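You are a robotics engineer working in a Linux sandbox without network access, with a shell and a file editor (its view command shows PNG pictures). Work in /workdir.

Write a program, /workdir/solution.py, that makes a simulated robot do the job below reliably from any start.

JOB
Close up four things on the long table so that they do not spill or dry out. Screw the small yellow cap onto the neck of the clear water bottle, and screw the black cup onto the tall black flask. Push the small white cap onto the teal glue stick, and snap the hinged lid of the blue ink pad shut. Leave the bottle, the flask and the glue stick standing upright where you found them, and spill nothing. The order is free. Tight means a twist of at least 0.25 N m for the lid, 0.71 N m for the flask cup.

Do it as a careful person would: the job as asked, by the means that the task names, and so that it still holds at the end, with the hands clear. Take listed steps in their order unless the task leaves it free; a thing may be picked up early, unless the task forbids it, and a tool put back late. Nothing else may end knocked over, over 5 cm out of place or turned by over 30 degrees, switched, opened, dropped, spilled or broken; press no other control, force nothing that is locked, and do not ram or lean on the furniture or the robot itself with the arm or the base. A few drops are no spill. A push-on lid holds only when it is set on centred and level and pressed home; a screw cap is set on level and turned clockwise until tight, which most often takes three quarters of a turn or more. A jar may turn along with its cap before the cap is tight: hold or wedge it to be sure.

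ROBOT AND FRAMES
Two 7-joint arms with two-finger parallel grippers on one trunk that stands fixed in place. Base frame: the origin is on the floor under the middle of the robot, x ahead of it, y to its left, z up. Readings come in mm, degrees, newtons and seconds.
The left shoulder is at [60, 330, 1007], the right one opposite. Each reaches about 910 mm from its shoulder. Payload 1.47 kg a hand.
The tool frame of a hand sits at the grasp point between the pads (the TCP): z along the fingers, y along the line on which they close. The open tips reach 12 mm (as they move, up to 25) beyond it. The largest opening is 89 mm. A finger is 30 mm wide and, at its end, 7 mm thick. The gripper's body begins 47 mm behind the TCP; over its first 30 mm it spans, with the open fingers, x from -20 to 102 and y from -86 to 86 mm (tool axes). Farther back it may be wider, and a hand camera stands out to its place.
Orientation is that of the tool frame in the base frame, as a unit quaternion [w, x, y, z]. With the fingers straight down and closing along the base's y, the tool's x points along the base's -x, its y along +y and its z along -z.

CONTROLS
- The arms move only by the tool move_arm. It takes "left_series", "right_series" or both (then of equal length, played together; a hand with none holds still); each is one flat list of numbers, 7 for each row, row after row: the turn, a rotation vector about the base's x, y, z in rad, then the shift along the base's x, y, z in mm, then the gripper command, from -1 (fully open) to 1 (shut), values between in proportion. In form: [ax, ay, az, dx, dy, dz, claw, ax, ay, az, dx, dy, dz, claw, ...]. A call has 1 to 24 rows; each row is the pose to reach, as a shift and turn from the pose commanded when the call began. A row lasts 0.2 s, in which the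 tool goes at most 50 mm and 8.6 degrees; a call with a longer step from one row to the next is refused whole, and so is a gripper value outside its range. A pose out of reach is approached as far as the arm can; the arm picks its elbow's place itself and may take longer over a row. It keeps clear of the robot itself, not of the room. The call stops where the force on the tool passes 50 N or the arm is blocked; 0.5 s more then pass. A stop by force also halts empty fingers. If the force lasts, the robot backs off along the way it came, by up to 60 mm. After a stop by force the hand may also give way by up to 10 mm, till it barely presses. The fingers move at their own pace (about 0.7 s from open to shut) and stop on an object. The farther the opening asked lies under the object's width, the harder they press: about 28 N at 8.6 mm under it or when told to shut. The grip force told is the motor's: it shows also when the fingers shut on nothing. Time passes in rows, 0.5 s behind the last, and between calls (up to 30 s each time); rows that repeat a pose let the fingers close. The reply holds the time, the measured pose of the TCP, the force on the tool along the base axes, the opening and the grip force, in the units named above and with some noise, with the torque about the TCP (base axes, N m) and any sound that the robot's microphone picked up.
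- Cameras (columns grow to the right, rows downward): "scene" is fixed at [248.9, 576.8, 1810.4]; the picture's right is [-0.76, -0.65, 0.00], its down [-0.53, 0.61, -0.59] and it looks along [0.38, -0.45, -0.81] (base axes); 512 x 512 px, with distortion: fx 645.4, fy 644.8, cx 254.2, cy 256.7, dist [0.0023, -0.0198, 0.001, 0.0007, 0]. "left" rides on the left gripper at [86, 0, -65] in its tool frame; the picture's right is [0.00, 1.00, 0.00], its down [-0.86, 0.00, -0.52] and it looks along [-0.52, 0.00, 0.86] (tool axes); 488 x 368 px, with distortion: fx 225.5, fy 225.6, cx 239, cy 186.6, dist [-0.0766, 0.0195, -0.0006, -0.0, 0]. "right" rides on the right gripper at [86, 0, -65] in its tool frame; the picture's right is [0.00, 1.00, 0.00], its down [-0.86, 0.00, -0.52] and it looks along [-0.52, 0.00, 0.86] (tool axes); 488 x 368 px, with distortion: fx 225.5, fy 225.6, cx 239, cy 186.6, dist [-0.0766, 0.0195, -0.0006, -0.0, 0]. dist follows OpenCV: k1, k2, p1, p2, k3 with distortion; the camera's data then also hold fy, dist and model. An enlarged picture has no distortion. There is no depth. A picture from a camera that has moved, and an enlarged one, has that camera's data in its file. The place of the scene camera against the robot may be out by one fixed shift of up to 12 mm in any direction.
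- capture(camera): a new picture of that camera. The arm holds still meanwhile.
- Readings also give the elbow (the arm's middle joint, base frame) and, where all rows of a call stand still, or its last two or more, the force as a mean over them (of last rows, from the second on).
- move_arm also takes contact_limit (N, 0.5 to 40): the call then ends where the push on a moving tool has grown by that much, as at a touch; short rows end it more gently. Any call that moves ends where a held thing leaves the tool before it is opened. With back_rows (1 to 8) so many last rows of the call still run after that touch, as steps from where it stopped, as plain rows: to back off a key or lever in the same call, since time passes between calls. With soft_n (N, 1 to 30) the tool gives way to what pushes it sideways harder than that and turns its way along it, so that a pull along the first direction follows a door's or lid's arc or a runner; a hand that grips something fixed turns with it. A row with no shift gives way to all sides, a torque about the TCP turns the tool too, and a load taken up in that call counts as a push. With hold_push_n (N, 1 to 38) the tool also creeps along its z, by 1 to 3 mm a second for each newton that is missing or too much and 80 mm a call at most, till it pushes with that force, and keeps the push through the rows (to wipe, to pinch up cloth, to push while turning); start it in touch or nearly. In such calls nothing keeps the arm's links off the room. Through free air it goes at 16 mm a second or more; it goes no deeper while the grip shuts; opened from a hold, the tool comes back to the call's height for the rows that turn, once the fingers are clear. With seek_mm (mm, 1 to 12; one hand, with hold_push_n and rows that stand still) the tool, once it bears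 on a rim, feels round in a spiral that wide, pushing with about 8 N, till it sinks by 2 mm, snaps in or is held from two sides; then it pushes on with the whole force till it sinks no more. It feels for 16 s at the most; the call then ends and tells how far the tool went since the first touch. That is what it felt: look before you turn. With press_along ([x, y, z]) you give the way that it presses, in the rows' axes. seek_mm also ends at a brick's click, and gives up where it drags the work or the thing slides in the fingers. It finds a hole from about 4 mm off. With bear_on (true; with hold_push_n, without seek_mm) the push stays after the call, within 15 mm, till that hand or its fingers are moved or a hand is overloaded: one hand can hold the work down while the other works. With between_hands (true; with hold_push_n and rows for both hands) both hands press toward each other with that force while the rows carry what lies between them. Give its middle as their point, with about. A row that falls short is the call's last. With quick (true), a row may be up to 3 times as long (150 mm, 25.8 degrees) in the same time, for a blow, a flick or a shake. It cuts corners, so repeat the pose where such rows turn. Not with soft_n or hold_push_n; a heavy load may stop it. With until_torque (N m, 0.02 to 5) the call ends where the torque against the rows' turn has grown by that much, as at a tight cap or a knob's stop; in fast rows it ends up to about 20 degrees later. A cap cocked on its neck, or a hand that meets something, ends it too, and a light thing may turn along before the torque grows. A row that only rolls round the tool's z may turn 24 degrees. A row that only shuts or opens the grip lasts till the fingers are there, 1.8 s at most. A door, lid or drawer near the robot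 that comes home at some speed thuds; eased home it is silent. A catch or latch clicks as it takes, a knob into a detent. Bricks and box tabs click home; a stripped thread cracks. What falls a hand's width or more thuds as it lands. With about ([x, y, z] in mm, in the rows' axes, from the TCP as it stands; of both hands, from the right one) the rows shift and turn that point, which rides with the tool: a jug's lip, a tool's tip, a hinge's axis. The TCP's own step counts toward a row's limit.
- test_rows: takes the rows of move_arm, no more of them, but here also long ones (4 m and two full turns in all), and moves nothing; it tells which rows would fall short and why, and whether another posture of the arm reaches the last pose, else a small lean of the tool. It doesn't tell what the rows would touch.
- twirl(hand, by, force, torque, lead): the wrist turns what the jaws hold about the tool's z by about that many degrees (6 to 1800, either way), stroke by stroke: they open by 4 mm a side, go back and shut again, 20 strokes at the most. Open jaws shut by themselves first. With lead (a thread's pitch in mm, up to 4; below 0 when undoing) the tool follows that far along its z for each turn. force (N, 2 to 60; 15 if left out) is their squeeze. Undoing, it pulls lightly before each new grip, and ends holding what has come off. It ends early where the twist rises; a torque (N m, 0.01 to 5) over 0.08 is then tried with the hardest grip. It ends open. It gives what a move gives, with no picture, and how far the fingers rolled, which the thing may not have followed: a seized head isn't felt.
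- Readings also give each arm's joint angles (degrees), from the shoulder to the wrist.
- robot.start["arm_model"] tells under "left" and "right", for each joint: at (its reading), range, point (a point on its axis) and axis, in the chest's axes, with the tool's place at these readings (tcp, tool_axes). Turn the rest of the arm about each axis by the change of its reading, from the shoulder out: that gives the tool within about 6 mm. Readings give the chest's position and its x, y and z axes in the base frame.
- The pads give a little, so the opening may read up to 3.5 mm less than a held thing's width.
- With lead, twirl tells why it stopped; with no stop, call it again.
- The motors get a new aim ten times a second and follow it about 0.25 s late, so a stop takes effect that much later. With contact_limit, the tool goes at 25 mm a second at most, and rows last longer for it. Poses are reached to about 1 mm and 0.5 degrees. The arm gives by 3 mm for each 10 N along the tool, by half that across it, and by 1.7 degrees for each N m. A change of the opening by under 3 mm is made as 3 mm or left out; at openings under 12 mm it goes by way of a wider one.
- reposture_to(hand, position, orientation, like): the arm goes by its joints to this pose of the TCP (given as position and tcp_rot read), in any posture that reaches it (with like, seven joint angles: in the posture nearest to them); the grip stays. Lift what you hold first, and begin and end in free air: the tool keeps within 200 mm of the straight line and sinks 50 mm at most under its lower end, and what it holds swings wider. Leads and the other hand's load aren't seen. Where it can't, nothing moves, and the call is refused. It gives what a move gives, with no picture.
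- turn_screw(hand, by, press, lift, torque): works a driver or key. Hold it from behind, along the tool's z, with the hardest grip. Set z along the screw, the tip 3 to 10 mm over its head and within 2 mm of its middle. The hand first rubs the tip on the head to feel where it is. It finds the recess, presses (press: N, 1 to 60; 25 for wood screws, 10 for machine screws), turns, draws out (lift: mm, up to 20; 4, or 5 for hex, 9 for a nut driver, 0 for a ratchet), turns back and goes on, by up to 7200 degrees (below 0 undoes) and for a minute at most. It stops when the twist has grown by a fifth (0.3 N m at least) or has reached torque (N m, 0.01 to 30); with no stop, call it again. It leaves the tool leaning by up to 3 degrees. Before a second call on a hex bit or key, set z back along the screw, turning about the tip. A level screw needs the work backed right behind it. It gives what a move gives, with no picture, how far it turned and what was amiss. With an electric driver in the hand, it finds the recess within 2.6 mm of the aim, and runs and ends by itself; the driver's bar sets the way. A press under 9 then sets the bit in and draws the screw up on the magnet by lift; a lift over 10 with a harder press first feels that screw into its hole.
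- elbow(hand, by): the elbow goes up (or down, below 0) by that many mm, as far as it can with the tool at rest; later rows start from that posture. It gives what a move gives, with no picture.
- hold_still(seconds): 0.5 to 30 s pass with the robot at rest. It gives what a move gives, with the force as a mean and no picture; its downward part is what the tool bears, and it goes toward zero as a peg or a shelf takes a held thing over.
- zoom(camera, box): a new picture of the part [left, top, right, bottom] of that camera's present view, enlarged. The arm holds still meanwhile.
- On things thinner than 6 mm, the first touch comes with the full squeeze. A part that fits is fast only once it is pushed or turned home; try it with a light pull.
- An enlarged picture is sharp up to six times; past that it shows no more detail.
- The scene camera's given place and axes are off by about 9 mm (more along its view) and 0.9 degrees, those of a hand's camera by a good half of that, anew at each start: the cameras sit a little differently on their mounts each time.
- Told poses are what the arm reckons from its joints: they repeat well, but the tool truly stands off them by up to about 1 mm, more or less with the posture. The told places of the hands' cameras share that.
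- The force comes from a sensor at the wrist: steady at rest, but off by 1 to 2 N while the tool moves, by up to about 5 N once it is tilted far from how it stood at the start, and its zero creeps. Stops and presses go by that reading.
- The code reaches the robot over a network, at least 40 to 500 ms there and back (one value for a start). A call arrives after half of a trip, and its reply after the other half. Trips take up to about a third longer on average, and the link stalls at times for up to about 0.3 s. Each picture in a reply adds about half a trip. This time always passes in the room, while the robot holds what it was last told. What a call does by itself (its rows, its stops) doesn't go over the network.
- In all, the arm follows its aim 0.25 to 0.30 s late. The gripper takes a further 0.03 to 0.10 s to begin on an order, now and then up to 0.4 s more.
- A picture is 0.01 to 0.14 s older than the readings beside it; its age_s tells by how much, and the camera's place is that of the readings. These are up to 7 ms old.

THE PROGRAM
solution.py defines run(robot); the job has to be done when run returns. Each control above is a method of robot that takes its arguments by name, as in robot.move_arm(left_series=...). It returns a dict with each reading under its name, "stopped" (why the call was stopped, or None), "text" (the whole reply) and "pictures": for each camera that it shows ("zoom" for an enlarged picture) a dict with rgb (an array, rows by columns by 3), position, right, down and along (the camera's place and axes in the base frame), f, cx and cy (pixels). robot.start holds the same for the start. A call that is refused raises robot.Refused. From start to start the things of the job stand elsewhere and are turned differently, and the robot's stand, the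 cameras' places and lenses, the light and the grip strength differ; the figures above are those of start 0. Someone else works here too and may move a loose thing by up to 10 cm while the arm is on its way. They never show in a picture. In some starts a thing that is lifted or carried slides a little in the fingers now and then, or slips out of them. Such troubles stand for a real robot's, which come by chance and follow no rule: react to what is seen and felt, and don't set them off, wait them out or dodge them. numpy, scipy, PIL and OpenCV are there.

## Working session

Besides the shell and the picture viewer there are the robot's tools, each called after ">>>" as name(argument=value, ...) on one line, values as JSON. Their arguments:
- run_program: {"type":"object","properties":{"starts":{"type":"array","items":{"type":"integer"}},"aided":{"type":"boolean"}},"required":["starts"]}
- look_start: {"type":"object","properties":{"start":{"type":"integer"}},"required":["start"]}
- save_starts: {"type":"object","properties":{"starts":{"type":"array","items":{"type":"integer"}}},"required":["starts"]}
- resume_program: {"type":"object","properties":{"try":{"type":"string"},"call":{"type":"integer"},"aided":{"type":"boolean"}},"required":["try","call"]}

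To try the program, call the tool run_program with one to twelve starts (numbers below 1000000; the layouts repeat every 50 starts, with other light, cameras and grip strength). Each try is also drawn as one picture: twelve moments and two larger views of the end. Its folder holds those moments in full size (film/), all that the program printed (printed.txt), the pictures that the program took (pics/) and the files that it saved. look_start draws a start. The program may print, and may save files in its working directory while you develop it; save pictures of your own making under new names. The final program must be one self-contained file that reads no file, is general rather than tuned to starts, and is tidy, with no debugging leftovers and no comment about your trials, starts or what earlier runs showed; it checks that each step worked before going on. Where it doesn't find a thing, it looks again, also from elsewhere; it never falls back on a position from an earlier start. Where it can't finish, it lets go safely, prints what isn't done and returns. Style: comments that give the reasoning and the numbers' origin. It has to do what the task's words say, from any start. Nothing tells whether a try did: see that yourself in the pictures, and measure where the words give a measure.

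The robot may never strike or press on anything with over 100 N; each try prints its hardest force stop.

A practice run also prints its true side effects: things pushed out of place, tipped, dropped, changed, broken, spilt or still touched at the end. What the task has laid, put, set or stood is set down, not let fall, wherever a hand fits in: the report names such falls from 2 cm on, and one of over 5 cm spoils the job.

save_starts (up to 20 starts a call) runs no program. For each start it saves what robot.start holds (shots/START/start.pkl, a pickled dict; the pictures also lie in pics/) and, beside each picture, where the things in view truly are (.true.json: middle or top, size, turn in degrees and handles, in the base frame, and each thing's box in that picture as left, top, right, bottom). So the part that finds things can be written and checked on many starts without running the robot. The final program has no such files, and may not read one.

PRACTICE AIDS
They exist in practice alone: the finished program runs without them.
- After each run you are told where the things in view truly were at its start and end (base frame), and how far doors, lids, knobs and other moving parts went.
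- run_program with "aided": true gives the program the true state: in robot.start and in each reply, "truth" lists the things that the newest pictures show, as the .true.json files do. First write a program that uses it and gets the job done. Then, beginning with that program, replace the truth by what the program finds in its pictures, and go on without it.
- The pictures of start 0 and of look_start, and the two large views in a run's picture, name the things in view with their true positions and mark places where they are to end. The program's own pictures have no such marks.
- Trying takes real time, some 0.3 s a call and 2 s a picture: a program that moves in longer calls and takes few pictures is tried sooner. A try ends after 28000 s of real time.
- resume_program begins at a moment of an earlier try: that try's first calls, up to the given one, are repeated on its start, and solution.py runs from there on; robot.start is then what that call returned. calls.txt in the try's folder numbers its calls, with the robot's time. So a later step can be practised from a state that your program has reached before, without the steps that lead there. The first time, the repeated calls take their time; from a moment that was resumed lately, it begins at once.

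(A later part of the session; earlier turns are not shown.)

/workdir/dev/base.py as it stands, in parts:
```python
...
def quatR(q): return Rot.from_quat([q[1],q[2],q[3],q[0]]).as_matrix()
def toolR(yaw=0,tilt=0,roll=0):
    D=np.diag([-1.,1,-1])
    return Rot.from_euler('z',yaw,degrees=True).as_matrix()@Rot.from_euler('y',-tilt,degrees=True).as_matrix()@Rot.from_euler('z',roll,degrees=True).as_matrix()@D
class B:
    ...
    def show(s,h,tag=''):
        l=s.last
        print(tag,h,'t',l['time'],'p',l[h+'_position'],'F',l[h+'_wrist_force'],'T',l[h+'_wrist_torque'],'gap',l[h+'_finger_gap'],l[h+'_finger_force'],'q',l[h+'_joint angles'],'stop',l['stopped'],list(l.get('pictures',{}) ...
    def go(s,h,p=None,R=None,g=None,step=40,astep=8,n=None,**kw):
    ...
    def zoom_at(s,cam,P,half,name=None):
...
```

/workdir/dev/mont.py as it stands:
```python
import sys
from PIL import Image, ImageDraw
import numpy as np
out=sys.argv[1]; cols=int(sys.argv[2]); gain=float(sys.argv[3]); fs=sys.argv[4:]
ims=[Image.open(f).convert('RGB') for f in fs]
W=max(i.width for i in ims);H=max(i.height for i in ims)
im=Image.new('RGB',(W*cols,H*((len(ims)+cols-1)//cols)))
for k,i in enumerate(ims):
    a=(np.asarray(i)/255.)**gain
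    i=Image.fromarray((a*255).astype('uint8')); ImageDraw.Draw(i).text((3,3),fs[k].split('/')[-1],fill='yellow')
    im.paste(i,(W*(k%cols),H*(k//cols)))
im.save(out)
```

View /workdir/dev/m.png

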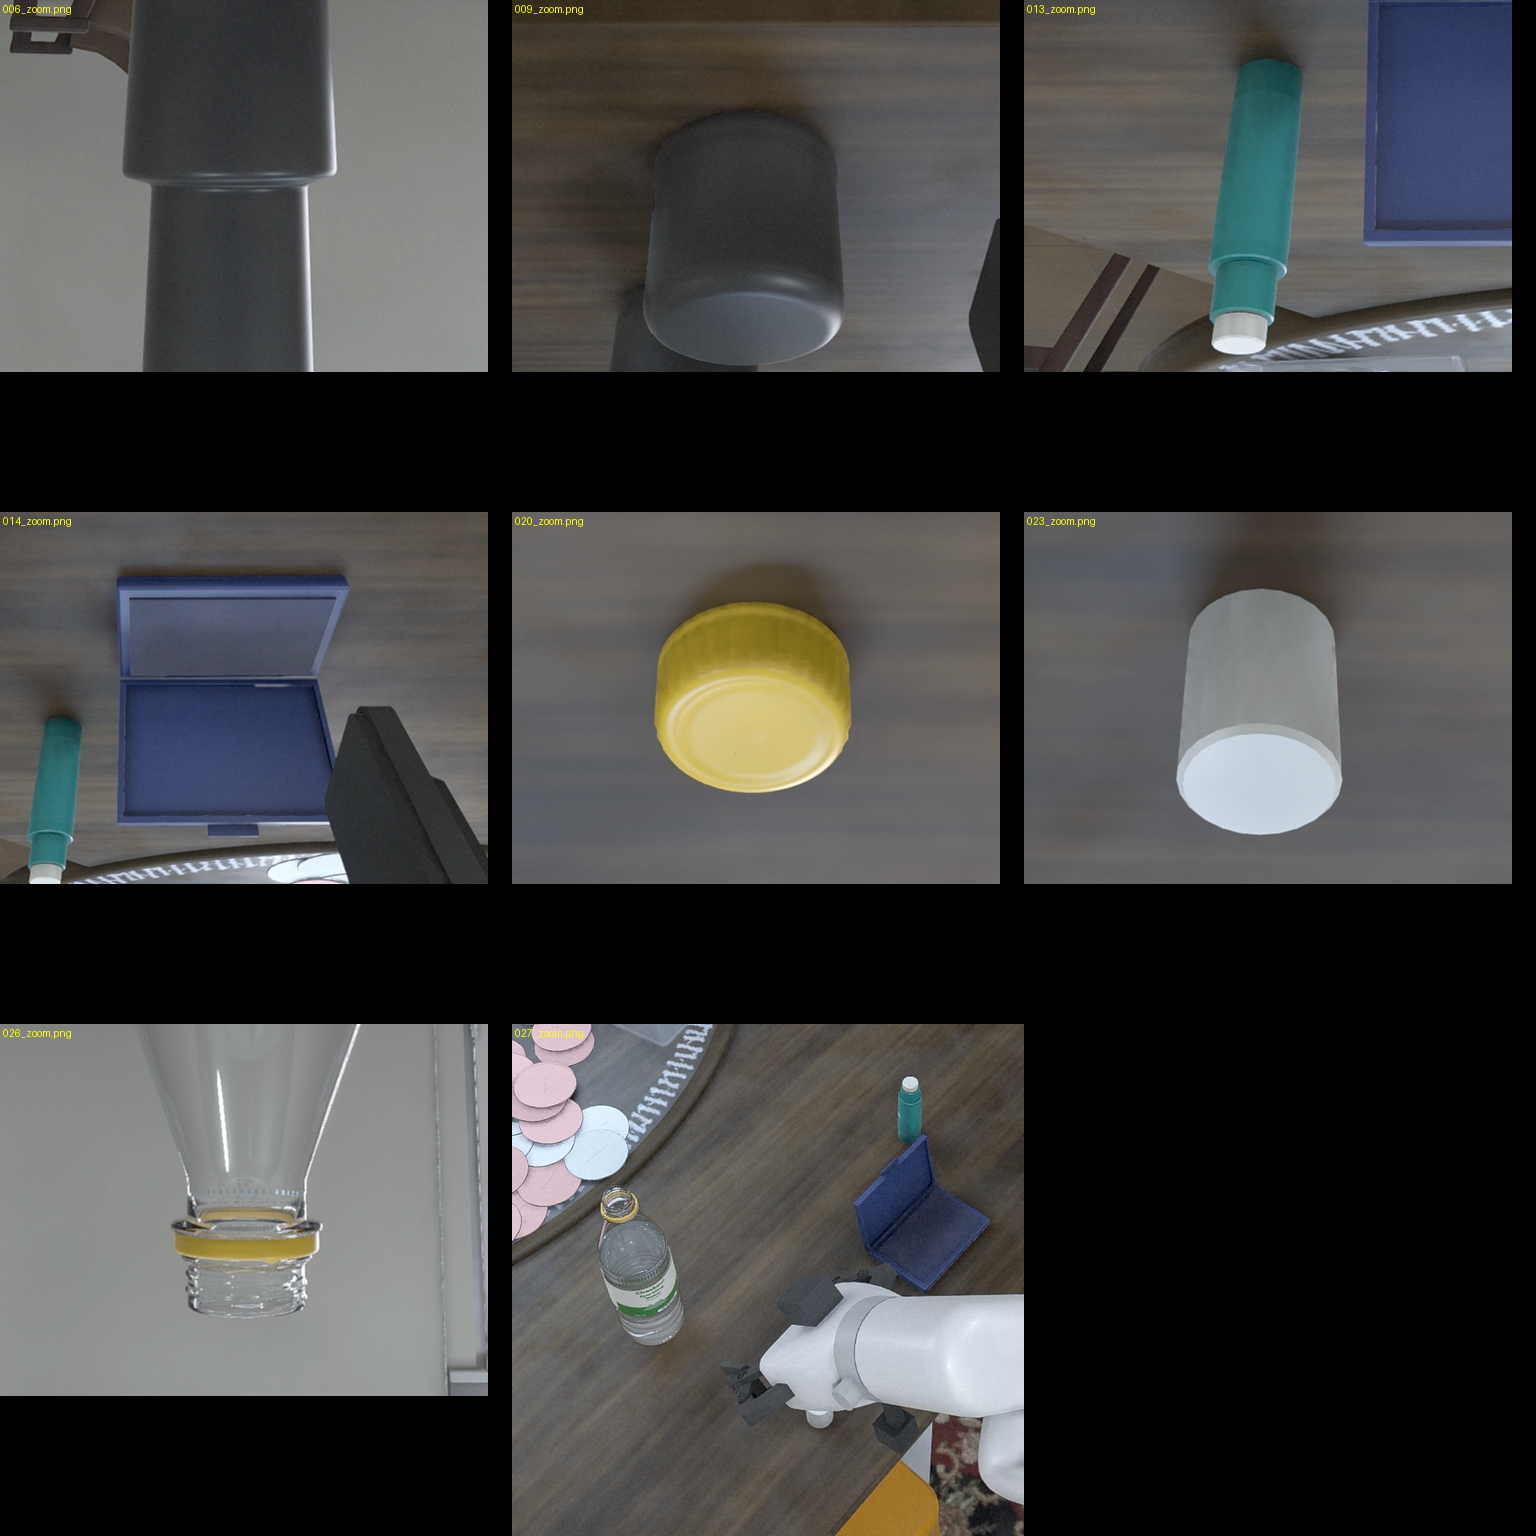

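```bash
cd /workdir; python3 dev/mont.py dev/m.png 3 0.8 runs/005_start0/pics/{002_right,005_right,008_right,012_right,019_left,025_left}.png; python3 - <<'E'
import pickle
L=pickle.load(open('/workdir/runs/005_start0/log.pkl','rb'))
n,r=L[0]
print(r.keys()); print({k:v for k,v in r['pictures']['right'].items() if k!='rgb'})
n,r=L[2]
print(r['text'])
E
grep -n "^zoom\|^go" runs/005_start0/printed.txt | wc -l
```

```text
dict_keys(['stopped', 'text', 'taken', 'truth', 'pictures'])
{'position': array([ 473.9, -330.9, 1144.7]), 'right': array([4.e-04, 1.e+00, 4.e-04]), 'down': array([ 8.565e-01, -7.000e-04,  5.162e-01]), 'along': array([ 5.162e-01,  2.000e-04, -8.565e-01]), 'f': 225.5, 'cx': 239.0, 'cy': 186.6, 'fy': 225.6, 'dist': array([-0.0766,  0.0195, -0.0006, -0.    ,  0.    ]), 'model': 'radial', 'age_s': 0.047}
3.46 times; it has an f, cx and cy of its own
17
```

View /workdir/dev/m.png

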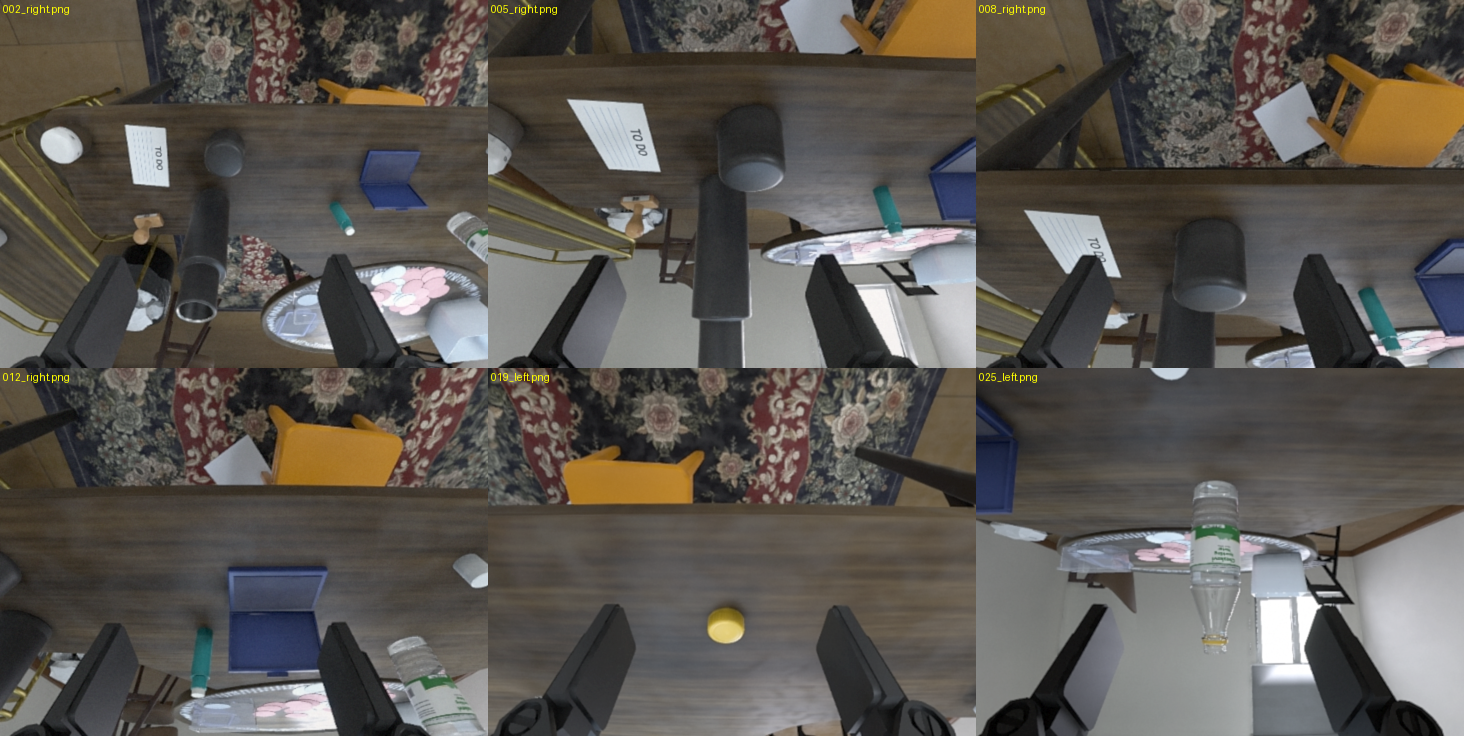

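```bash
cd /workdir; cat >> dev/base.py <<'E'
    def grip(s,h,gap):
        g=float(np.clip(1-2*gap/88.7,-1,1))
        s.last=s.r.move_arm(**{h+'_series':[0,0,0,0,0,0,g]*2}); s.g[h]=g; s.show(h,'grip')
    def sync(s,h):
        s.p[h]=np.array(s.last[h+'_position'],float); s.R[h]=quatR(s.last[h+'_tcp_rot'])
    def truth(s,*names):
        for t in s.last.get('truth',[]):
            if t['name'] in names: print('   T',t)
E
cat dev/base.py > solution.py; cat >> solution.py <<'E'
def run(robot):
    b=B(robot)
    L,Rr='left','right'
    b.go(L,[650,420,1050],toolR(0)); b.grip(L,55)
    b.go(L,[650,420,780]); b.go(L,[650,420,746.5],step=15); b.grip(L,0)
    b.go(L,[650,420,1000]); 
    b.zoom_at(L,b.p[L]+[0,0,-20],35,'held')
    # holding hand
    yaw=35; Rh=toolR(yaw,75); c=np.array([585,261,840.]); zt=Rh[:,2]; hz=zt*[1,1,0]/np.linalg.norm(zt[:2])
    b.go(Rr,c-hz*130+[0,0,150],Rh)
    b.go(Rr,c-hz*130)
    b.go(Rr,c-hz*3,step=20); b.grip(Rr,0)
    b.go(L,[585,261,985],toolR(-15))
    b.zoom_at(L,[585,261,945],45,'over')
    b.zoom_at('scene',[520,230,950],200,'both')
    b.go(L,[585,261,935],contact_limit=3,step=5)
    print(b.last['text'].split('\n')[0:2])
    b.zoom_at(L,[585,261,930],35,'on')
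    for i in range(10):
        b.go(L,None,Rot.from_euler('z',-30,degrees=True).as_matrix()@b.R[L],n=3,hold_push_n=5,until_torque=0.3)
        b.show(Rr); b.truth('lid','water bottle')
        print([l for l in b.last['text'].split('\n') if not l.startswith(('left_','right_','chest','time'))])
        if b.last['stopped']: break
    r=robot.hold_still(seconds=0.5); b.last=r; b.show(L,'still');b.show(Rr,'still')
    b.zoom_at(L,[585,261,930],35,'done')
    pickle.dump(b.log,open('log.pkl','wb'))
E
```

```text
(no output)
```

>>> run_program(starts=[44], aided=true)

```text
start 44: the program ran to its end; ended at 37 s after 28 calls; force stops 0; side effects: water is still touched; water/cap is still touched; picture: runs/006_start44/film.png
truly, at the start (base frame, mm): water bottle middle [585.0, 261.0, 826.0], turned 82.0 degrees; vacuum flask middle [584.0, -206.0, 846.0], turned 163.0 degrees; glue stick middle [669.0, 65.0, 764.0], turned -69.0 degrees; ink pad lid middle [717.0, -60.0, 764.0], turned to 100.0 degrees (shut 0.0, open 174.0)
truly, at the end (base frame, mm): water bottle middle [585.0, 261.0, 827.0], turned 82.0 degrees; vacuum flask middle [584.0, -206.0, 846.0], turned 163.0 degrees; glue stick middle [669.0, 65.0, 764.0], turned -69.0 degrees; ink pad lid middle [717.0, -60.0, 764.0], turned to 100.0 degrees (shut 0.0, open 174.0); lid middle [585.0, 261.0, 933.0], turned -138.0 degrees; glue stick cap middle [630.0, 160.0, 734.0], turned -90.0 degrees; ink pad middle [670.0, -60.0, 725.0], turned -90.0 degrees
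truly, parts that move: ink pad lid turns from 0 (shut) to 174 (open) degrees: 100 at the start, 100 to 100 on the way, 100 at the end; kitchen scale tare button slides from 0 (shut) to 2 (open) mm: -0 at the start, -0 to -0 on the way, -0 at the end
: 0, 'foot_top_z': [926.0, 939.0]}
['left hand out of reach, approached as far as the arm can: row 1 (row 1: joint 7 at its end (1 is at the shoulder); short by 0.0 mm and 10.0 degrees)', "left joints allow a turn about the tool's z of: [0.0, -360.0]"]
go left t 34.6 p [585.0, 261.4, 952.3] F [-0.5, 0.7, 4.2] T [-0.07, 0.01, 0.0] gap 31.5 27.8 q [132.2, -87.9, -63.4, 98.1, -83.7, 115.9, -175.4] stop None []
 right t 34.6 p [582.5, 259.0, 841.1] F [0.4, 1.1, 1.0] T [-0.12, 0.21, -0.03] gap 61.5 27.4 q [52.8, 51.8, -2.9, 80.6, -149.1, 29.7, -20.8] stop None []
   T {'name': 'water bottle', 'centre': [585.0, 261.0, 827.0], 'size': [64.0, 64.0, 213.0], 'yaw': 82.0, 'tilt': 0, 'foot_top_z': [720.0, 933.0]}
   T {'name': 'lid', 'centre': [585.0, 261.0, 933.0], 'size': [32.0, 32.0, 13.0], 'yaw': -138.0, 'tilt': 0, 'foot_top_z': [926.0, 939.0]}
['left hand out of reach, approached as far as the arm can: row 1 (row 1: joint 7 at its end (1 is at the shoulder); short by 0.0 mm and 10.0 degrees)', "left joints allow a turn about the tool's z of: [0.0, -360.0]"]
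go left t 35.4 p [585.0, 261.4, 952.3] F [-0.4, 0.6, 4.3] T [-0.06, 0.03, 0.0] gap 31.5 28.2 q [132.2, -87.9, -63.4, 98.1, -83.7, 115.9, -175.4] stop None []
 right t 35.4 p [582.5, 259.0, 841.1] F [0.4, 1.2, 1.0] T [-0.12, 0.2, -0.05] gap 61.5 27.6 q [52.8, 51.8, -2.9, 80.6, -149.1, 29.7, -20.8] stop None []
   T {'name': 'water bottle', 'centre': [585.0, 261.0, 827.0], 'size': [64.0, 64.0, 213.0], 'yaw': 82.0, 'tilt': 0, 'foot_top_z': [720.0, 933.0]}
   T {'name': 'lid', 'centre': [585.0, 261.0, 933.0], 'size': [32.0, 32.0, 13.0], 'yaw': -138.0, 'tilt': 0, 'foot_top_z': [926.0, 939.0]}
['left hand out of reach, approached as far as the arm can: row 1 (row 1: joint 7 at its end (1 is at the shoulder); short by 0.0 mm and 10.0 degrees)', "left joints allow a turn about the tool's z of: [0.0, -360.0]"]
still left t 36.6 p [585.0, 261.4, 952.3] F [-0.4, 0.5, 4.2] T [-0.04, 0.02, 0.0] gap 31.5 28.0 q [132.2, -87.9, -63.4, 98.1, -83.7, 115.9, -175.4] stop None []
still right t 36.6 p [582.5, 259.0, 841.1] F [0.4, 1.1, 1.0] T [-0.12, 0.19, -0.04] gap 61.5 28.3 q [52.8, 51.8, -2.9, 80.6, -149.1, 29.7, -20.8] stop None []
zoom done left [172, 174, 304, 307] {'position': array([ 527.8,  326.3, 1015.9]), 'right': array([ 7.375e-01,  6.753e-01, -4.000e-04]), 'down': array([ 0.5776, -0.6304,  0.5186]), 'along': array([ 0.35  , -0.3827, -0.855 ]), 'f': 615.1, 'cx': 246.7, 'cy': 34.5, 'age_s': 0.034, 'rgb': (372, 488, 3)}
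```

```bash
cd /workdir; grep -v "^zoom" runs/006_start44/printed.txt | cut -c1-200 | head -30;  python3 dev/mont.py dev/m.png 3 0.7 runs/006_start44/pics/*zoom*.png
```

```text
go left t 2.5 p [650.6, 420.0, 1049.6] F [-0.2, -0.6, 0.0] T [0.08, -0.04, 0.0] gap 88.8 0.1 q [130.8, -43.9, -107.4, 66.8, -41.5, 95.4, -167.5] stop None []
grip left t 4.0 p [650.3, 420.1, 1049.8] F [0.3, 0.1, -0.1] T [-0.02, 0.05, 0.0] gap 54.9 0.2 q [130.6, -43.9, -107.2, 67.0, -41.6, 95.3, -167.4] stop None []
go left t 6.2 p [649.9, 419.5, 779.6] F [0.0, 0.3, 0.2] T [-0.03, 0.0, 0.0] gap 54.9 0.0 q [126.3, -58.9, -118.8, 92.4, -56.3, 64.3, -157.4] stop None []
go left t 7.5 p [650.4, 419.4, 746.9] F [0.1, 0.0, 0.3] T [-0.01, 0.0, 0.0] gap 54.9 0.1 q [127.4, -62.0, -121.0, 92.2, -59.1, 61.8, -156.3] stop None []
grip left t 9.0 p [649.7, 419.9, 746.3] F [0.0, 0.2, 0.3] T [-0.03, -0.01, 0.0] gap 31.5 28.2 q [127.4, -62.0, -121.1, 92.3, -59.2, 61.7, -156.3] stop None []
go left t 11.1 p [650.0, 419.9, 999.5] F [0.2, 0.2, -0.2] T [-0.02, 0.02, 0.0] gap 31.5 28.0 q [126.3, -45.6, -106.6, 76.3, -43.2, 88.3, -165.0] stop None []
go right t 14.4 p [478.9, 186.8, 989.5] F [0.8, 0.7, 1.2] T [-0.15, 0.11, -0.01] gap 88.8 0.1 q [60.4, 15.7, -6.8, 113.9, -141.4, 28.9, -28.1] stop None []
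go right t 16.7 p [478.7, 186.8, 841.1] F [0.5, 0.8, 1.1] T [-0.16, 0.09, -0.04] gap 88.8 0.0 q [58.9, 32.9, -2.9, 114.9, -150.9, 45.0, -14.1] stop None []
go right t 18.8 p [582.1, 259.4, 841.0] F [0.5, 0.9, 0.9] T [-0.14, 0.08, -0.04] gap 88.8 0.0 q [53.0, 51.8, -3.0, 80.7, -149.1, 29.8, -20.9] stop None []
grip right t 21.1 p [582.5, 259.3, 841.3] F [-0.3, -1.3, 3.4] T [-0.22, 0.15, -0.02] gap 61.5 28.1 q [52.9, 51.8, -3.0, 80.5, -148.9, 29.7, -21.0] stop None []
go left t 22.9 p [584.7, 260.4, 984.2] F [0.2, -0.3, 0.5] T [0.04, 0.03, 0.0] gap 31.5 27.8 q [123.3, -38.8, -95.7, 98.4, -39.2, 79.9, -161.0] stop None []
go left t 25.7 p [584.9, 261.1, 952.6] F [-0.2, 0.2, 0.9] T [0.01, 0.02, 0.01] gap 31.5 27.8 q [123.5, -40.6, -97.6, 101.7, -41.6, 76.2, -159.6] stop stopped in row 8 (left hand): the force on the too
['time: 25.7', 'left_position: [584.9, 261.1, 952.6]']
go left t 27.4 p [584.8, 261.2, 952.3] F [-1.3, 0.4, 4.0] T [-0.02, 0.02, 0.03] gap 31.5 27.6 q [125.3, -69.4, -77.6, 99.2, -67.5, 98.1, -176.6] stop None []
 right t 27.4 p [582.3, 259.0, 841.1] F [1.1, 0.7, 2.0] T [-0.17, 0.26, -0.07] gap 61.5 28.1 q [52.8, 51.8, -3.0, 80.6, -148.9, 29.6, -20.9] stop None []
   T {'name': 'water bottle', 'centre': [585.0, 261.0, 827.0], 'size': [64.0, 64.0, 213.0], 'yaw': 82.0, 'tilt': 0, 'foot_top_z': [720.0, 933.0]}
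   T {'name': 'lid', 'centre': [585.0, 261.0, 933.0], 'size': [32.0, 32.0, 13.0], 'yaw': -135.0, 'tilt': 0, 'foot_top_z': [926.0, 939.0]}
["left joints allow a turn about the tool's z of: [0.0, -360.0]"]
go left t 28.3 p [585.0, 261.3, 952.3] F [-0.7, 0.7, 4.4] T [-0.09, 0.08, 0.03] gap 31.5 27.8 q [128.7, -80.2, -69.7, 98.4, -76.7, 108.1, -176.6] stop None []
 right t 28.3 p [582.5, 259.0, 841.1] F [0.3, 0.9, 1.5] T [-0.16, 0.23, -0.07] gap 61.5 27.7 q [52.8, 51.8, -2.9, 80.6, -149.0, 29.6, -20.8] stop None []
   T {'name': 'water bottle', 'centre': [585.0, 261.0, 827.0], 'size': [64.0, 64.0, 213.0], 'yaw': 82.0, 'tilt': 0, 'foot_top_z': [720.0, 933.0]}
   T {'name': 'lid', 'centre': [585.0, 261.0, 933.0], 'size': [32.0, 32.0, 13.0], 'yaw': -138.0, 'tilt': 0, 'foot_top_z': [926.0, 939.0]}
['left hand out of reach, approached as far as the arm can: row 1 (row 1: joint 7 at its end (1 is at the shoulder); short by 0.0 mm and 7.0 degrees)', "left joints allow a turn about the tool's z of:
go left t 29.2 p [585.0, 261.4, 952.3] F [-0.7, 0.7, 4.2] T [-0.06, 0.0, 0.0] gap 31.5 27.9 q [132.2, -87.9, -63.4, 98.1, -83.7, 115.9, -175.4] stop None []
 right t 29.2 p [582.4, 259.0, 841.1] F [0.6, 1.1, 1.0] T [-0.11, 0.21, -0.04] gap 61.5 27.8 q [52.8, 51.8, -2.9, 80.6, -149.1, 29.7, -20.8] stop None []
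   T {'name': 'water bottle', 'centre': [585.0, 261.0, 827.0], 'size': [64.0, 64.0, 213.0], 'yaw': 82.0, 'tilt': 0, 'foot_top_z': [720.0, 933.0]}
   T {'name': 'lid', 'centre': [585.0, 261.0, 933.0], 'size': [32.0, 32.0, 13.0], 'yaw': -138.0, 'tilt': 0, 'foot_top_z': [926.0, 939.0]}
['left hand out of reach, approached as far as the arm can: row 1 (row 1: joint 7 at its end (1 is at the shoulder); short by 0.0 mm and 10.0 degrees)', "left joints allow a turn about the tool's z of
go left t 30.1 p [585.0, 261.4, 952.3] F [-0.5, 0.6, 4.2] T [-0.05, 0.01, 0.0] gap 31.5 27.6 q [132.2, -87.9, -63.4, 98.1, -83.7, 115.9, -175.4] stop None []
 right t 30.1 p [582.4, 259.0, 841.1] F [0.4, 1.2, 1.1] T [-0.12, 0.21, -0.05] gap 61.5 27.9 q [52.8, 51.8, -2.9, 80.6, -149.1, 29.7, -20.8] stop None []
```

View /workdir/dev/m.png

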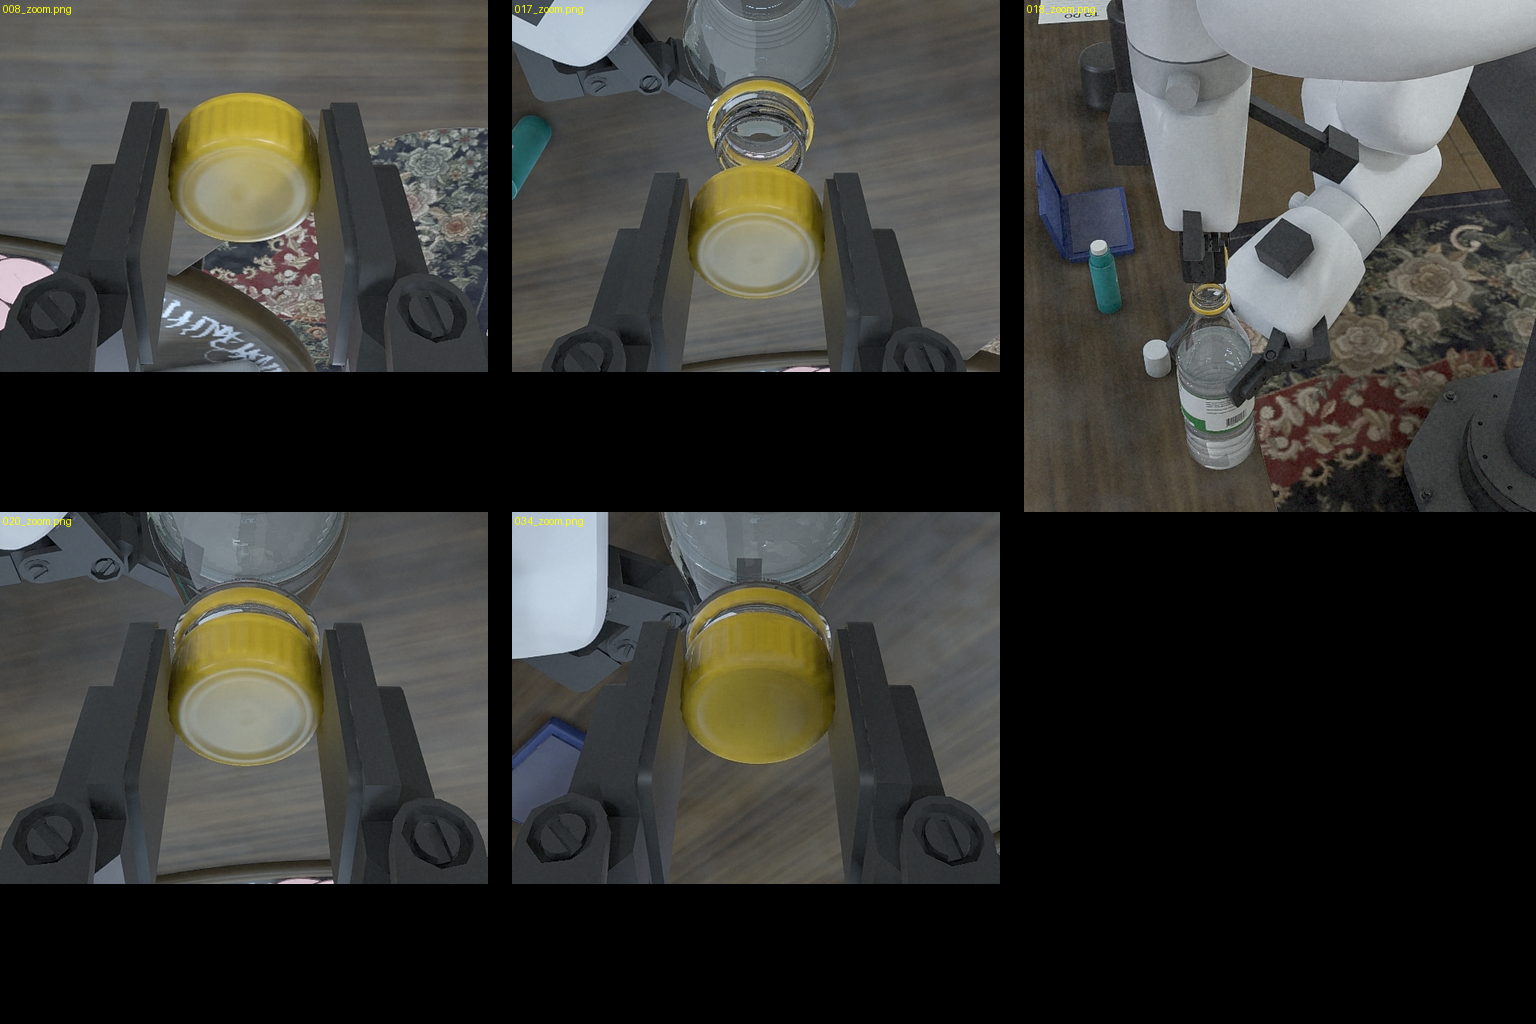

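```bash
cd /workdir; tail -6 runs/006_start44/calls.txt; cat >> dev/base.py <<'E'
    def extra(s):
        print('   X',[l for l in s.last['text'].split('\n') if not l.startswith(('left_','right_','chest','time'))], {k:v for k,v in s.last.items() if not k.startswith(('left_','right_','chest','time','text','truth','pictures'))})
def RZ(a): return Rot.from_euler('z',a,degrees=True).as_matrix()
E
cat dev/base.py > solution.py; cat >> solution.py <<'E'
def run(robot):
    b=B(robot)
    L,Rr='left','right'
    b.grip(L,45)
    for k in range(2): b.go(L,None,RZ(165)@b.R[L],astep=22)
    b.grip(L,0)
    for i in range(16):
        b.go(L,None,RZ(-20)@b.R[L],n=2,hold_push_n=5,until_torque=0.3)
        print('      R torque',b.last['right_wrist_torque']); b.truth('lid'); b.extra()
        if b.last['stopped']: break
    r=robot.hold_still(seconds=0.5); b.last=r; b.show(L,'still');b.show(Rr,'still')
    b.zoom_at(L,[585,261,930],35,'done')
    pickle.dump(b.log,open('log.pkl','wb'))
E
```

```text
23 32.8 s move_arm
24 33.7 s move_arm
25 34.6 s move_arm
26 35.4 s move_arm
27 36.6 s hold_still
28 36.7 s zoom
```

>>> resume_program(try="runs/006_start44", call=30, aided=true)

```text
refused: call: 1 to 28 in that try
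```

```bash
cd /workdir; d=$(ls -d runs/* | tail -1); echo $d; grep -v "^zoom" $d/printed.txt | cut -c1-260 | sed 's/q \[.*, \(.*\)\] stop/j7 \1 stop/' | head -80
```

```text
runs/006_start44
go left t 2.5 p [650.6, 420.0, 1049.6] F [-0.2, -0.6, 0.0] T [0.08, -0.04, 0.0] gap 88.8 0.1 j7 -167.5 stop None []
grip left t 4.0 p [650.3, 420.1, 1049.8] F [0.3, 0.1, -0.1] T [-0.02, 0.05, 0.0] gap 54.9 0.2 j7 -167.4 stop None []
go left t 6.2 p [649.9, 419.5, 779.6] F [0.0, 0.3, 0.2] T [-0.03, 0.0, 0.0] gap 54.9 0.0 j7 -157.4 stop None []
go left t 7.5 p [650.4, 419.4, 746.9] F [0.1, 0.0, 0.3] T [-0.01, 0.0, 0.0] gap 54.9 0.1 j7 -156.3 stop None []
grip left t 9.0 p [649.7, 419.9, 746.3] F [0.0, 0.2, 0.3] T [-0.03, -0.01, 0.0] gap 31.5 28.2 j7 -156.3 stop None []
go left t 11.1 p [650.0, 419.9, 999.5] F [0.2, 0.2, -0.2] T [-0.02, 0.02, 0.0] gap 31.5 28.0 j7 -165.0 stop None []
go right t 14.4 p [478.9, 186.8, 989.5] F [0.8, 0.7, 1.2] T [-0.15, 0.11, -0.01] gap 88.8 0.1 j7 -28.1 stop None []
go right t 16.7 p [478.7, 186.8, 841.1] F [0.5, 0.8, 1.1] T [-0.16, 0.09, -0.04] gap 88.8 0.0 j7 -14.1 stop None []
go right t 18.8 p [582.1, 259.4, 841.0] F [0.5, 0.9, 0.9] T [-0.14, 0.08, -0.04] gap 88.8 0.0 j7 -20.9 stop None []
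grip right t 21.1 p [582.5, 259.3, 841.3] F [-0.3, -1.3, 3.4] T [-0.22, 0.15, -0.02] gap 61.5 28.1 j7 -21.0 stop None []
go left t 22.9 p [584.7, 260.4, 984.2] F [0.2, -0.3, 0.5] T [0.04, 0.03, 0.0] gap 31.5 27.8 j7 -161.0 stop None []
go left t 25.7 p [584.9, 261.1, 952.6] F [-0.2, 0.2, 0.9] T [0.01, 0.02, 0.01] gap 31.5 27.8 j7 -159.6 stop stopped in row 8 (left hand): the force on the tool changed by as much as was asked; the commanded pose now li
['time: 25.7', 'left_position: [584.9, 261.1, 952.6]']
go left t 27.4 p [584.8, 261.2, 952.3] F [-1.3, 0.4, 4.0] T [-0.02, 0.02, 0.03] gap 31.5 27.6 j7 -176.6 stop None []
 right t 27.4 p [582.3, 259.0, 841.1] F [1.1, 0.7, 2.0] T [-0.17, 0.26, -0.07] gap 61.5 28.1 j7 -20.9 stop None []
   T {'name': 'water bottle', 'centre': [585.0, 261.0, 827.0], 'size': [64.0, 64.0, 213.0], 'yaw': 82.0, 'tilt': 0, 'foot_top_z': [720.0, 933.0]}
   T {'name': 'lid', 'centre': [585.0, 261.0, 933.0], 'size': [32.0, 32.0, 13.0], 'yaw': -135.0, 'tilt': 0, 'foot_top_z': [926.0, 939.0]}
["left joints allow a turn about the tool's z of: [0.0, -360.0]"]
go left t 28.3 p [585.0, 261.3, 952.3] F [-0.7, 0.7, 4.4] T [-0.09, 0.08, 0.03] gap 31.5 27.8 j7 -176.6 stop None []
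 right t 28.3 p [582.5, 259.0, 841.1] F [0.3, 0.9, 1.5] T [-0.16, 0.23, -0.07] gap 61.5 27.7 j7 -20.8 stop None []
   T {'name': 'water bottle', 'centre': [585.0, 261.0, 827.0], 'size': [64.0, 64.0, 213.0], 'yaw': 82.0, 'tilt': 0, 'foot_top_z': [720.0, 933.0]}
   T {'name': 'lid', 'centre': [585.0, 261.0, 933.0], 'size': [32.0, 32.0, 13.0], 'yaw': -138.0, 'tilt': 0, 'foot_top_z': [926.0, 939.0]}
['left hand out of reach, approached as far as the arm can: row 1 (row 1: joint 7 at its end (1 is at the shoulder); short by 0.0 mm and 7.0 degrees)', "left joints allow a turn about the tool's z of: [0.0, -360.0]"]
go left t 29.2 p [585.0, 261.4, 952.3] F [-0.7, 0.7, 4.2] T [-0.06, 0.0, 0.0] gap 31.5 27.9 j7 -175.4 stop None []
 right t 29.2 p [582.4, 259.0, 841.1] F [0.6, 1.1, 1.0] T [-0.11, 0.21, -0.04] gap 61.5 27.8 j7 -20.8 stop None []
   T {'name': 'water bottle', 'centre': [585.0, 261.0, 827.0], 'size': [64.0, 64.0, 213.0], 'yaw': 82.0, 'tilt': 0, 'foot_top_z': [720.0, 933.0]}
   T {'name': 'lid', 'centre': [585.0, 261.0, 933.0], 'size': [32.0, 32.0, 13.0], 'yaw': -138.0, 'tilt': 0, 'foot_top_z': [926.0, 939.0]}
['left hand out of reach, approached as far as the arm can: row 1 (row 1: joint 7 at its end (1 is at the shoulder); short by 0.0 mm and 10.0 degrees)', "left joints allow a turn about the tool's z of: [0.0, -360.0]"]
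go left t 30.1 p [585.0, 261.4, 952.3] F [-0.5, 0.6, 4.2] T [-0.05, 0.01, 0.0] gap 31.5 27.6 j7 -175.4 stop None []
 right t 30.1 p [582.4, 259.0, 841.1] F [0.4, 1.2, 1.1] T [-0.12, 0.21, -0.05] gap 61.5 27.9 j7 -20.8 stop None []
   T {'name': 'water bottle', 'centre': [585.0, 261.0, 827.0], 'size': [64.0, 64.0, 213.0], 'yaw': 82.0, 'tilt': 0, 'foot_top_z': [720.0, 933.0]}
   T {'name': 'lid', 'centre': [585.0, 261.0, 933.0], 'size': [32.0, 32.0, 13.0], 'yaw': -138.0, 'tilt': 0, 'foot_top_z': [926.0, 939.0]}
['left hand out of reach, approached as far as the arm can: row 1 (row 1: joint 7 at its end (1 is at the shoulder); short by 0.0 mm and 10.0 degrees)', "left joints allow a turn about the tool's z of: [0.0, -360.0]"]
go left t 31.0 p [585.0, 261.4, 952.3] F [-0.5, 0.5, 4.3] T [-0.04, 0.02, 0.0] gap 31.5 27.6 j7 -175.4 stop None []
 right t 31.0 p [582.5, 259.0, 841.1] F [0.5, 1.2, 1.1] T [-0.12, 0.21, -0.04] gap 61.5 28.3 j7 -20.8 stop None []
   T {'name': 'water bottle', 'centre': [585.0, 261.0, 827.0], 'size': [64.0, 64.0, 213.0], 'yaw': 82.0, 'tilt': 0, 'foot_top_z': [720.0, 933.0]}
   T {'name': 'lid', 'centre': [585.0, 261.0, 933.0], 'size': [32.0, 32.0, 13.0], 'yaw': -138.0, 'tilt': 0, 'foot_top_z': [926.0, 939.0]}
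['left hand out of reach, approached as far as the arm can: row 1 (row 1: joint 7 at its end (1 is at the shoulder); short by 0.0 mm and 10.0 degrees)', "left joints allow a turn about the tool's z of: [0.0, -360.0]"]
go left t 31.9 p [585.0, 261.4, 952.3] F [-0.6, 0.7, 4.3] T [-0.05, 0.01, 0.0] gap 31.5 27.9 j7 -175.4 stop None []
 right t 31.9 p [582.5, 259.0, 841.1] F [0.4, 1.2, 1.0] T [-0.11, 0.2, -0.04] gap 61.5 27.9 j7 -20.8 stop None []
   T {'name': 'water bottle', 'centre': [585.0, 261.0, 827.0], 'size': [64.0, 64.0, 213.0], 'yaw': 82.0, 'tilt': 0, 'foot_top_z': [720.0, 933.0]}
   T {'name': 'lid', 'centre': [585.0, 261.0, 933.0], 'size': [32.0, 32.0, 13.0], 'yaw': -138.0, 'tilt': 0, 'foot_top_z': [926.0, 939.0]}
['left hand out of reach, approached as far as the arm can: row 1 (row 1: joint 7 at its end (1 is at the shoulder); short by 0.0 mm and 10.0 degrees)', "left joints allow a turn about the tool's z of: [0.0, -360.0]"]
go left t 32.8 p [585.0, 261.4, 952.3] F [-0.6, 0.7, 4.3] T [-0.06, 0.0, 0.0] gap 31.5 28.1 j7 -175.4 stop None []
 right t 32.8 p [582.5, 259.0, 841.1] F [0.3, 1.2, 1.1] T [-0.12, 0.21, -0.05] gap 61.5 27.3 j7 -20.8 stop None []
   T {'name': 'water bottle', 'centre': [585.0, 261.0, 827.0], 'size': [64.0, 64.0, 213.0], 'yaw': 82.0, 'tilt': 0, 'foot_top_z': [720.0, 933.0]}
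   T {'name': 'lid', 'centre': [585.0, 261.0, 933.0], 'size': [32.0, 32.0, 13.0], 'yaw': -138.0, 'tilt': 0, 'foot_top_z': [926.0, 939.0]}
['left hand out of reach, approached as far as the arm can: row 1 (row 1: joint 7 at its end (1 is at the shoulder); short by 0.0 mm and 10.0 degrees)', "left joints allow a turn about the tool's z of: [0.0, -360.0]"]
go left t 33.7 p [585.0, 261.4, 952.3] F [-0.5, 0.5, 4.4] T [-0.03, 0.01, 0.0] gap 31.5 28.6 j7 -175.4 stop None []
 right t 33.7 p [582.5, 259.0, 841.1] F [0.4, 1.1, 0.9] T [-0.11, 0.19, -0.04] gap 61.5 27.6 j7 -20.8 stop None []
   T {'name': 'water bottle', 'centre': [585.0, 261.0, 827.0], 'size': [64.0, 64.0, 213.0], 'yaw': 82.0, 'tilt': 0, 'foot_top_z': [720.0, 933.0]}
   T {'name': 'lid', 'centre': [585.0, 261.0, 933.0], 'size': [32.0, 32.0, 13.0], 'yaw': -138.0, 'tilt': 0, 'foot_top_z': [926.0, 939.0]}
['left hand out of reach, approached as far as the arm can: row 1 (row 1: joint 7 at its end (1 is at the shoulder); short by 0.0 mm and 10.0 degrees)', "left joints allow a turn about the tool's z of: [0.0, -360.0]"]
go left t 34.6 p [585.0, 261.4, 952.3] F [-0.5, 0.7, 4.2] T [-0.07, 0.01, 0.0] gap 31.5 27.8 j7 -175.4 stop None []
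 right t 34.6 p [582.5, 259.0, 841.1] F [0.4, 1.1, 1.0] T [-0.12, 0.21, -0.03] gap 61.5 27.4 j7 -20.8 stop None []
   T {'name': 'water bottle', 'centre': [585.0, 261.0, 827.0], 'size': [64.0, 64.0, 213.0], 'yaw': 82.0, 'tilt': 0, 'foot_top_z': [720.0, 933.0]}
   T {'name': 'lid', 'centre': [585.0, 261.0, 933.0], 'size': [32.0, 32.0, 13.0], 'yaw': -138.0, 'tilt': 0, 'foot_top_z': [926.0, 939.0]}
['left hand out of reach, approached as far as the arm can: row 1 (row 1: joint 7 at its end (1 is at the shoulder); short by 0.0 mm and 10.0 degrees)', "left joints allow a turn about the tool's z of: [0.0, -360.0]"]
go left t 35.4 p [585.0, 261.4, 952.3] F [-0.4, 0.6, 4.3] T [-0.06, 0.03, 0.0] gap 31.5 28.2 j7 -175.4 stop None []
 right t 35.4 p [582.5, 259.0, 841.1] F [0.4, 1.2, 1.0] T [-0.12, 0.2, -0.05] gap 61.5 27.6 j7 -20.8 stop None []
   T {'name': 'water bottle', 'centre': [585.0, 261.0, 827.0], 'size': [64.0, 64.0, 213.0], 'yaw': 82.0, 'tilt': 0, 'foot_top_z': [720.0, 933.0]}
   T {'name': 'lid', 'centre': [585.0, 261.0, 933.0], 'size': [32.0, 32.0, 13.0], 'yaw': -138.0, 'tilt': 0, 'foot_top_z': [926.0, 939.0]}
['left hand out of reach, approached as far as the arm can: row 1 (row 1: joint 7 at its end (1 is at the shoulder); short by 0.0 mm and 10.0 degrees)', "left joints allow a turn about the tool's z of: [0.0, -360.0]"]
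still left t 36.6 p [585.0, 261.4, 952.3] F [-0.4, 0.5, 4.2] T [-0.04, 0.02, 0.0] gap 31.5 28.0 j7 -175.4 stop None []
still right t 36.6 p [582.5, 259.0, 841.1] F [0.4, 1.1, 1.0] T [-0.12, 0.19, -0.04] gap 61.5 28.3 j7 -20.8 stop None []
```

>>> resume_program(try="runs/006_start44", call=27, aided=true)

```text
start 44: the program ran to its end; ended at 63 s after 22 calls; force stops 0; side effects: water is still touched; water/cap is still touched; picture: runs/007_start44/film.png
truly, at the start (base frame, mm): water bottle middle [585.0, 261.0, 826.0], turned 82.0 degrees; vacuum flask middle [584.0, -206.0, 846.0], turned 163.0 degrees; glue stick middle [669.0, 65.0, 764.0], turned -69.0 degrees; ink pad lid middle [717.0, -60.0, 764.0], turned to 100.0 degrees (shut 0.0, open 174.0)
truly, at the end (base frame, mm): water bottle middle [584.0, 261.0, 827.0], turned 80.0 degrees; vacuum flask middle [584.0, -206.0, 846.0], turned 163.0 degrees; glue stick middle [669.0, 65.0, 764.0], turned -69.0 degrees; ink pad lid middle [717.0, -60.0, 764.0], turned to 100.0 degrees (shut 0.0, open 174.0); lid middle [583.0, 262.0, 930.0], turned -18.0 degrees; glue stick cap middle [630.0, 160.0, 734.0], turned -90.0 degrees; ink pad middle [670.0, -60.0, 725.0], turned -90.0 degrees
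truly, parts that move: ink pad lid turns from 0 (shut) to 174 (open) degrees: 100 at the start, 100 to 100 on the way, 100 at the end; kitchen scale tare button slides from 0 (shut) to 2 (open) mm: -0 at the start, -0 to -0 on the way, -0 at the end
 -0.03, 0.53] gap 31.5 28.0 q [127.7, -78.8, -71.5, 99.1, -75.5, 105.6, -106.0] stop None []
      R torque [-0.23, 0.19, -0.6]
   T {'name': 'lid', 'centre': [585.0, 261.0, 930.0], 'size': [32.0, 32.0, 13.0], 'yaw': -18.0, 'tilt': 0, 'foot_top_z': [923.0, 937.0]}
   X ["left joints allow a turn about the tool's z of: [70.0, -310.0]"] {'stopped': None, "left joints allow a turn about the tool's z of": [70.0, -310.0]}
go left t 59.5 p [586.2, 261.0, 947.3] F [1.7, -1.3, 4.6] T [0.03, -0.04, 0.67] gap 31.2 28.0 q [128.1, -79.0, -71.4, 98.7, -75.8, 106.1, -125.6] stop None []
      R torque [-0.21, 0.07, -0.73]
   T {'name': 'lid', 'centre': [584.0, 261.0, 930.0], 'size': [32.0, 32.0, 13.0], 'yaw': -19.0, 'tilt': 0, 'foot_top_z': [923.0, 937.0]}
   X ["left joints allow a turn about the tool's z of: [50.0, -330.0]"] {'stopped': None, "left joints allow a turn about the tool's z of": [50.0, -330.0]}
go left t 60.6 p [584.6, 260.4, 947.3] F [-2.7, -0.2, 5.3] T [-0.06, 0.01, 0.45] gap 31.2 28.0 q [128.0, -79.6, -70.9, 99.1, -76.0, 106.5, -145.9] stop None []
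      R torque [-0.13, 0.3, -0.47]
   T {'name': 'lid', 'centre': [586.0, 260.0, 930.0], 'size': [32.0, 32.0, 13.0], 'yaw': -18.0, 'tilt': 0, 'foot_top_z': [923.0, 937.0]}
   X ["left joints allow a turn about the tool's z of: [30.0, -350.0]"] {'stopped': None, "left joints allow a turn about the tool's z of": [30.0, -350.0]}
go left t 61.7 p [585.6, 260.0, 947.3] F [3.1, -2.1, 4.4] T [-0.02, -0.04, 0.42] gap 31.2 28.2 q [128.4, -79.8, -70.8, 98.8, -76.4, 106.8, -165.8] stop None []
      R torque [-0.39, -0.25, -0.46]
   T {'name': 'lid', 'centre': [583.0, 262.0, 930.0], 'size': [32.0, 32.0, 13.0], 'yaw': -18.0, 'tilt': 1, 'foot_top_z': [923.0, 937.0]}
   X ["left joints allow a turn about the tool's z of: [10.0, -360.0]"] {'stopped': None, "left joints allow a turn about the tool's z of": [10.0, -360.0]}
still left t 62.9 p [585.8, 259.9, 947.3] F [3.1, -2.2, 4.5] T [-0.01, -0.02, 0.39] gap 31.2 28.2 q [128.5, -79.8, -70.8, 98.7, -76.4, 106.8, -165.9] stop None []
still right t 62.9 p [581.9, 259.9, 841.3] F [-1.0, 2.7, 1.9] T [-0.4, -0.18, -0.41] gap 61.5 26.7 q [53.5, 51.8, -3.5, 80.7, -147.5, 30.3, -22.3] stop None []
zoom done left [170, 176, 308, 315] {'position': array([ 518.1,  312.6, 1010.6]), 'right': array([ 0.5988,  0.8008, -0.0026]), 'down': array([ 0.6853, -0.5108,  0.5191]), 'along': array([ 0.4144, -0.3127, -0.8547]), 'f': 586.9, 'cx': 243.9, 'cy': 27.6, 'age_s': 0.03, 'rgb': (372, 488, 3)}
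```

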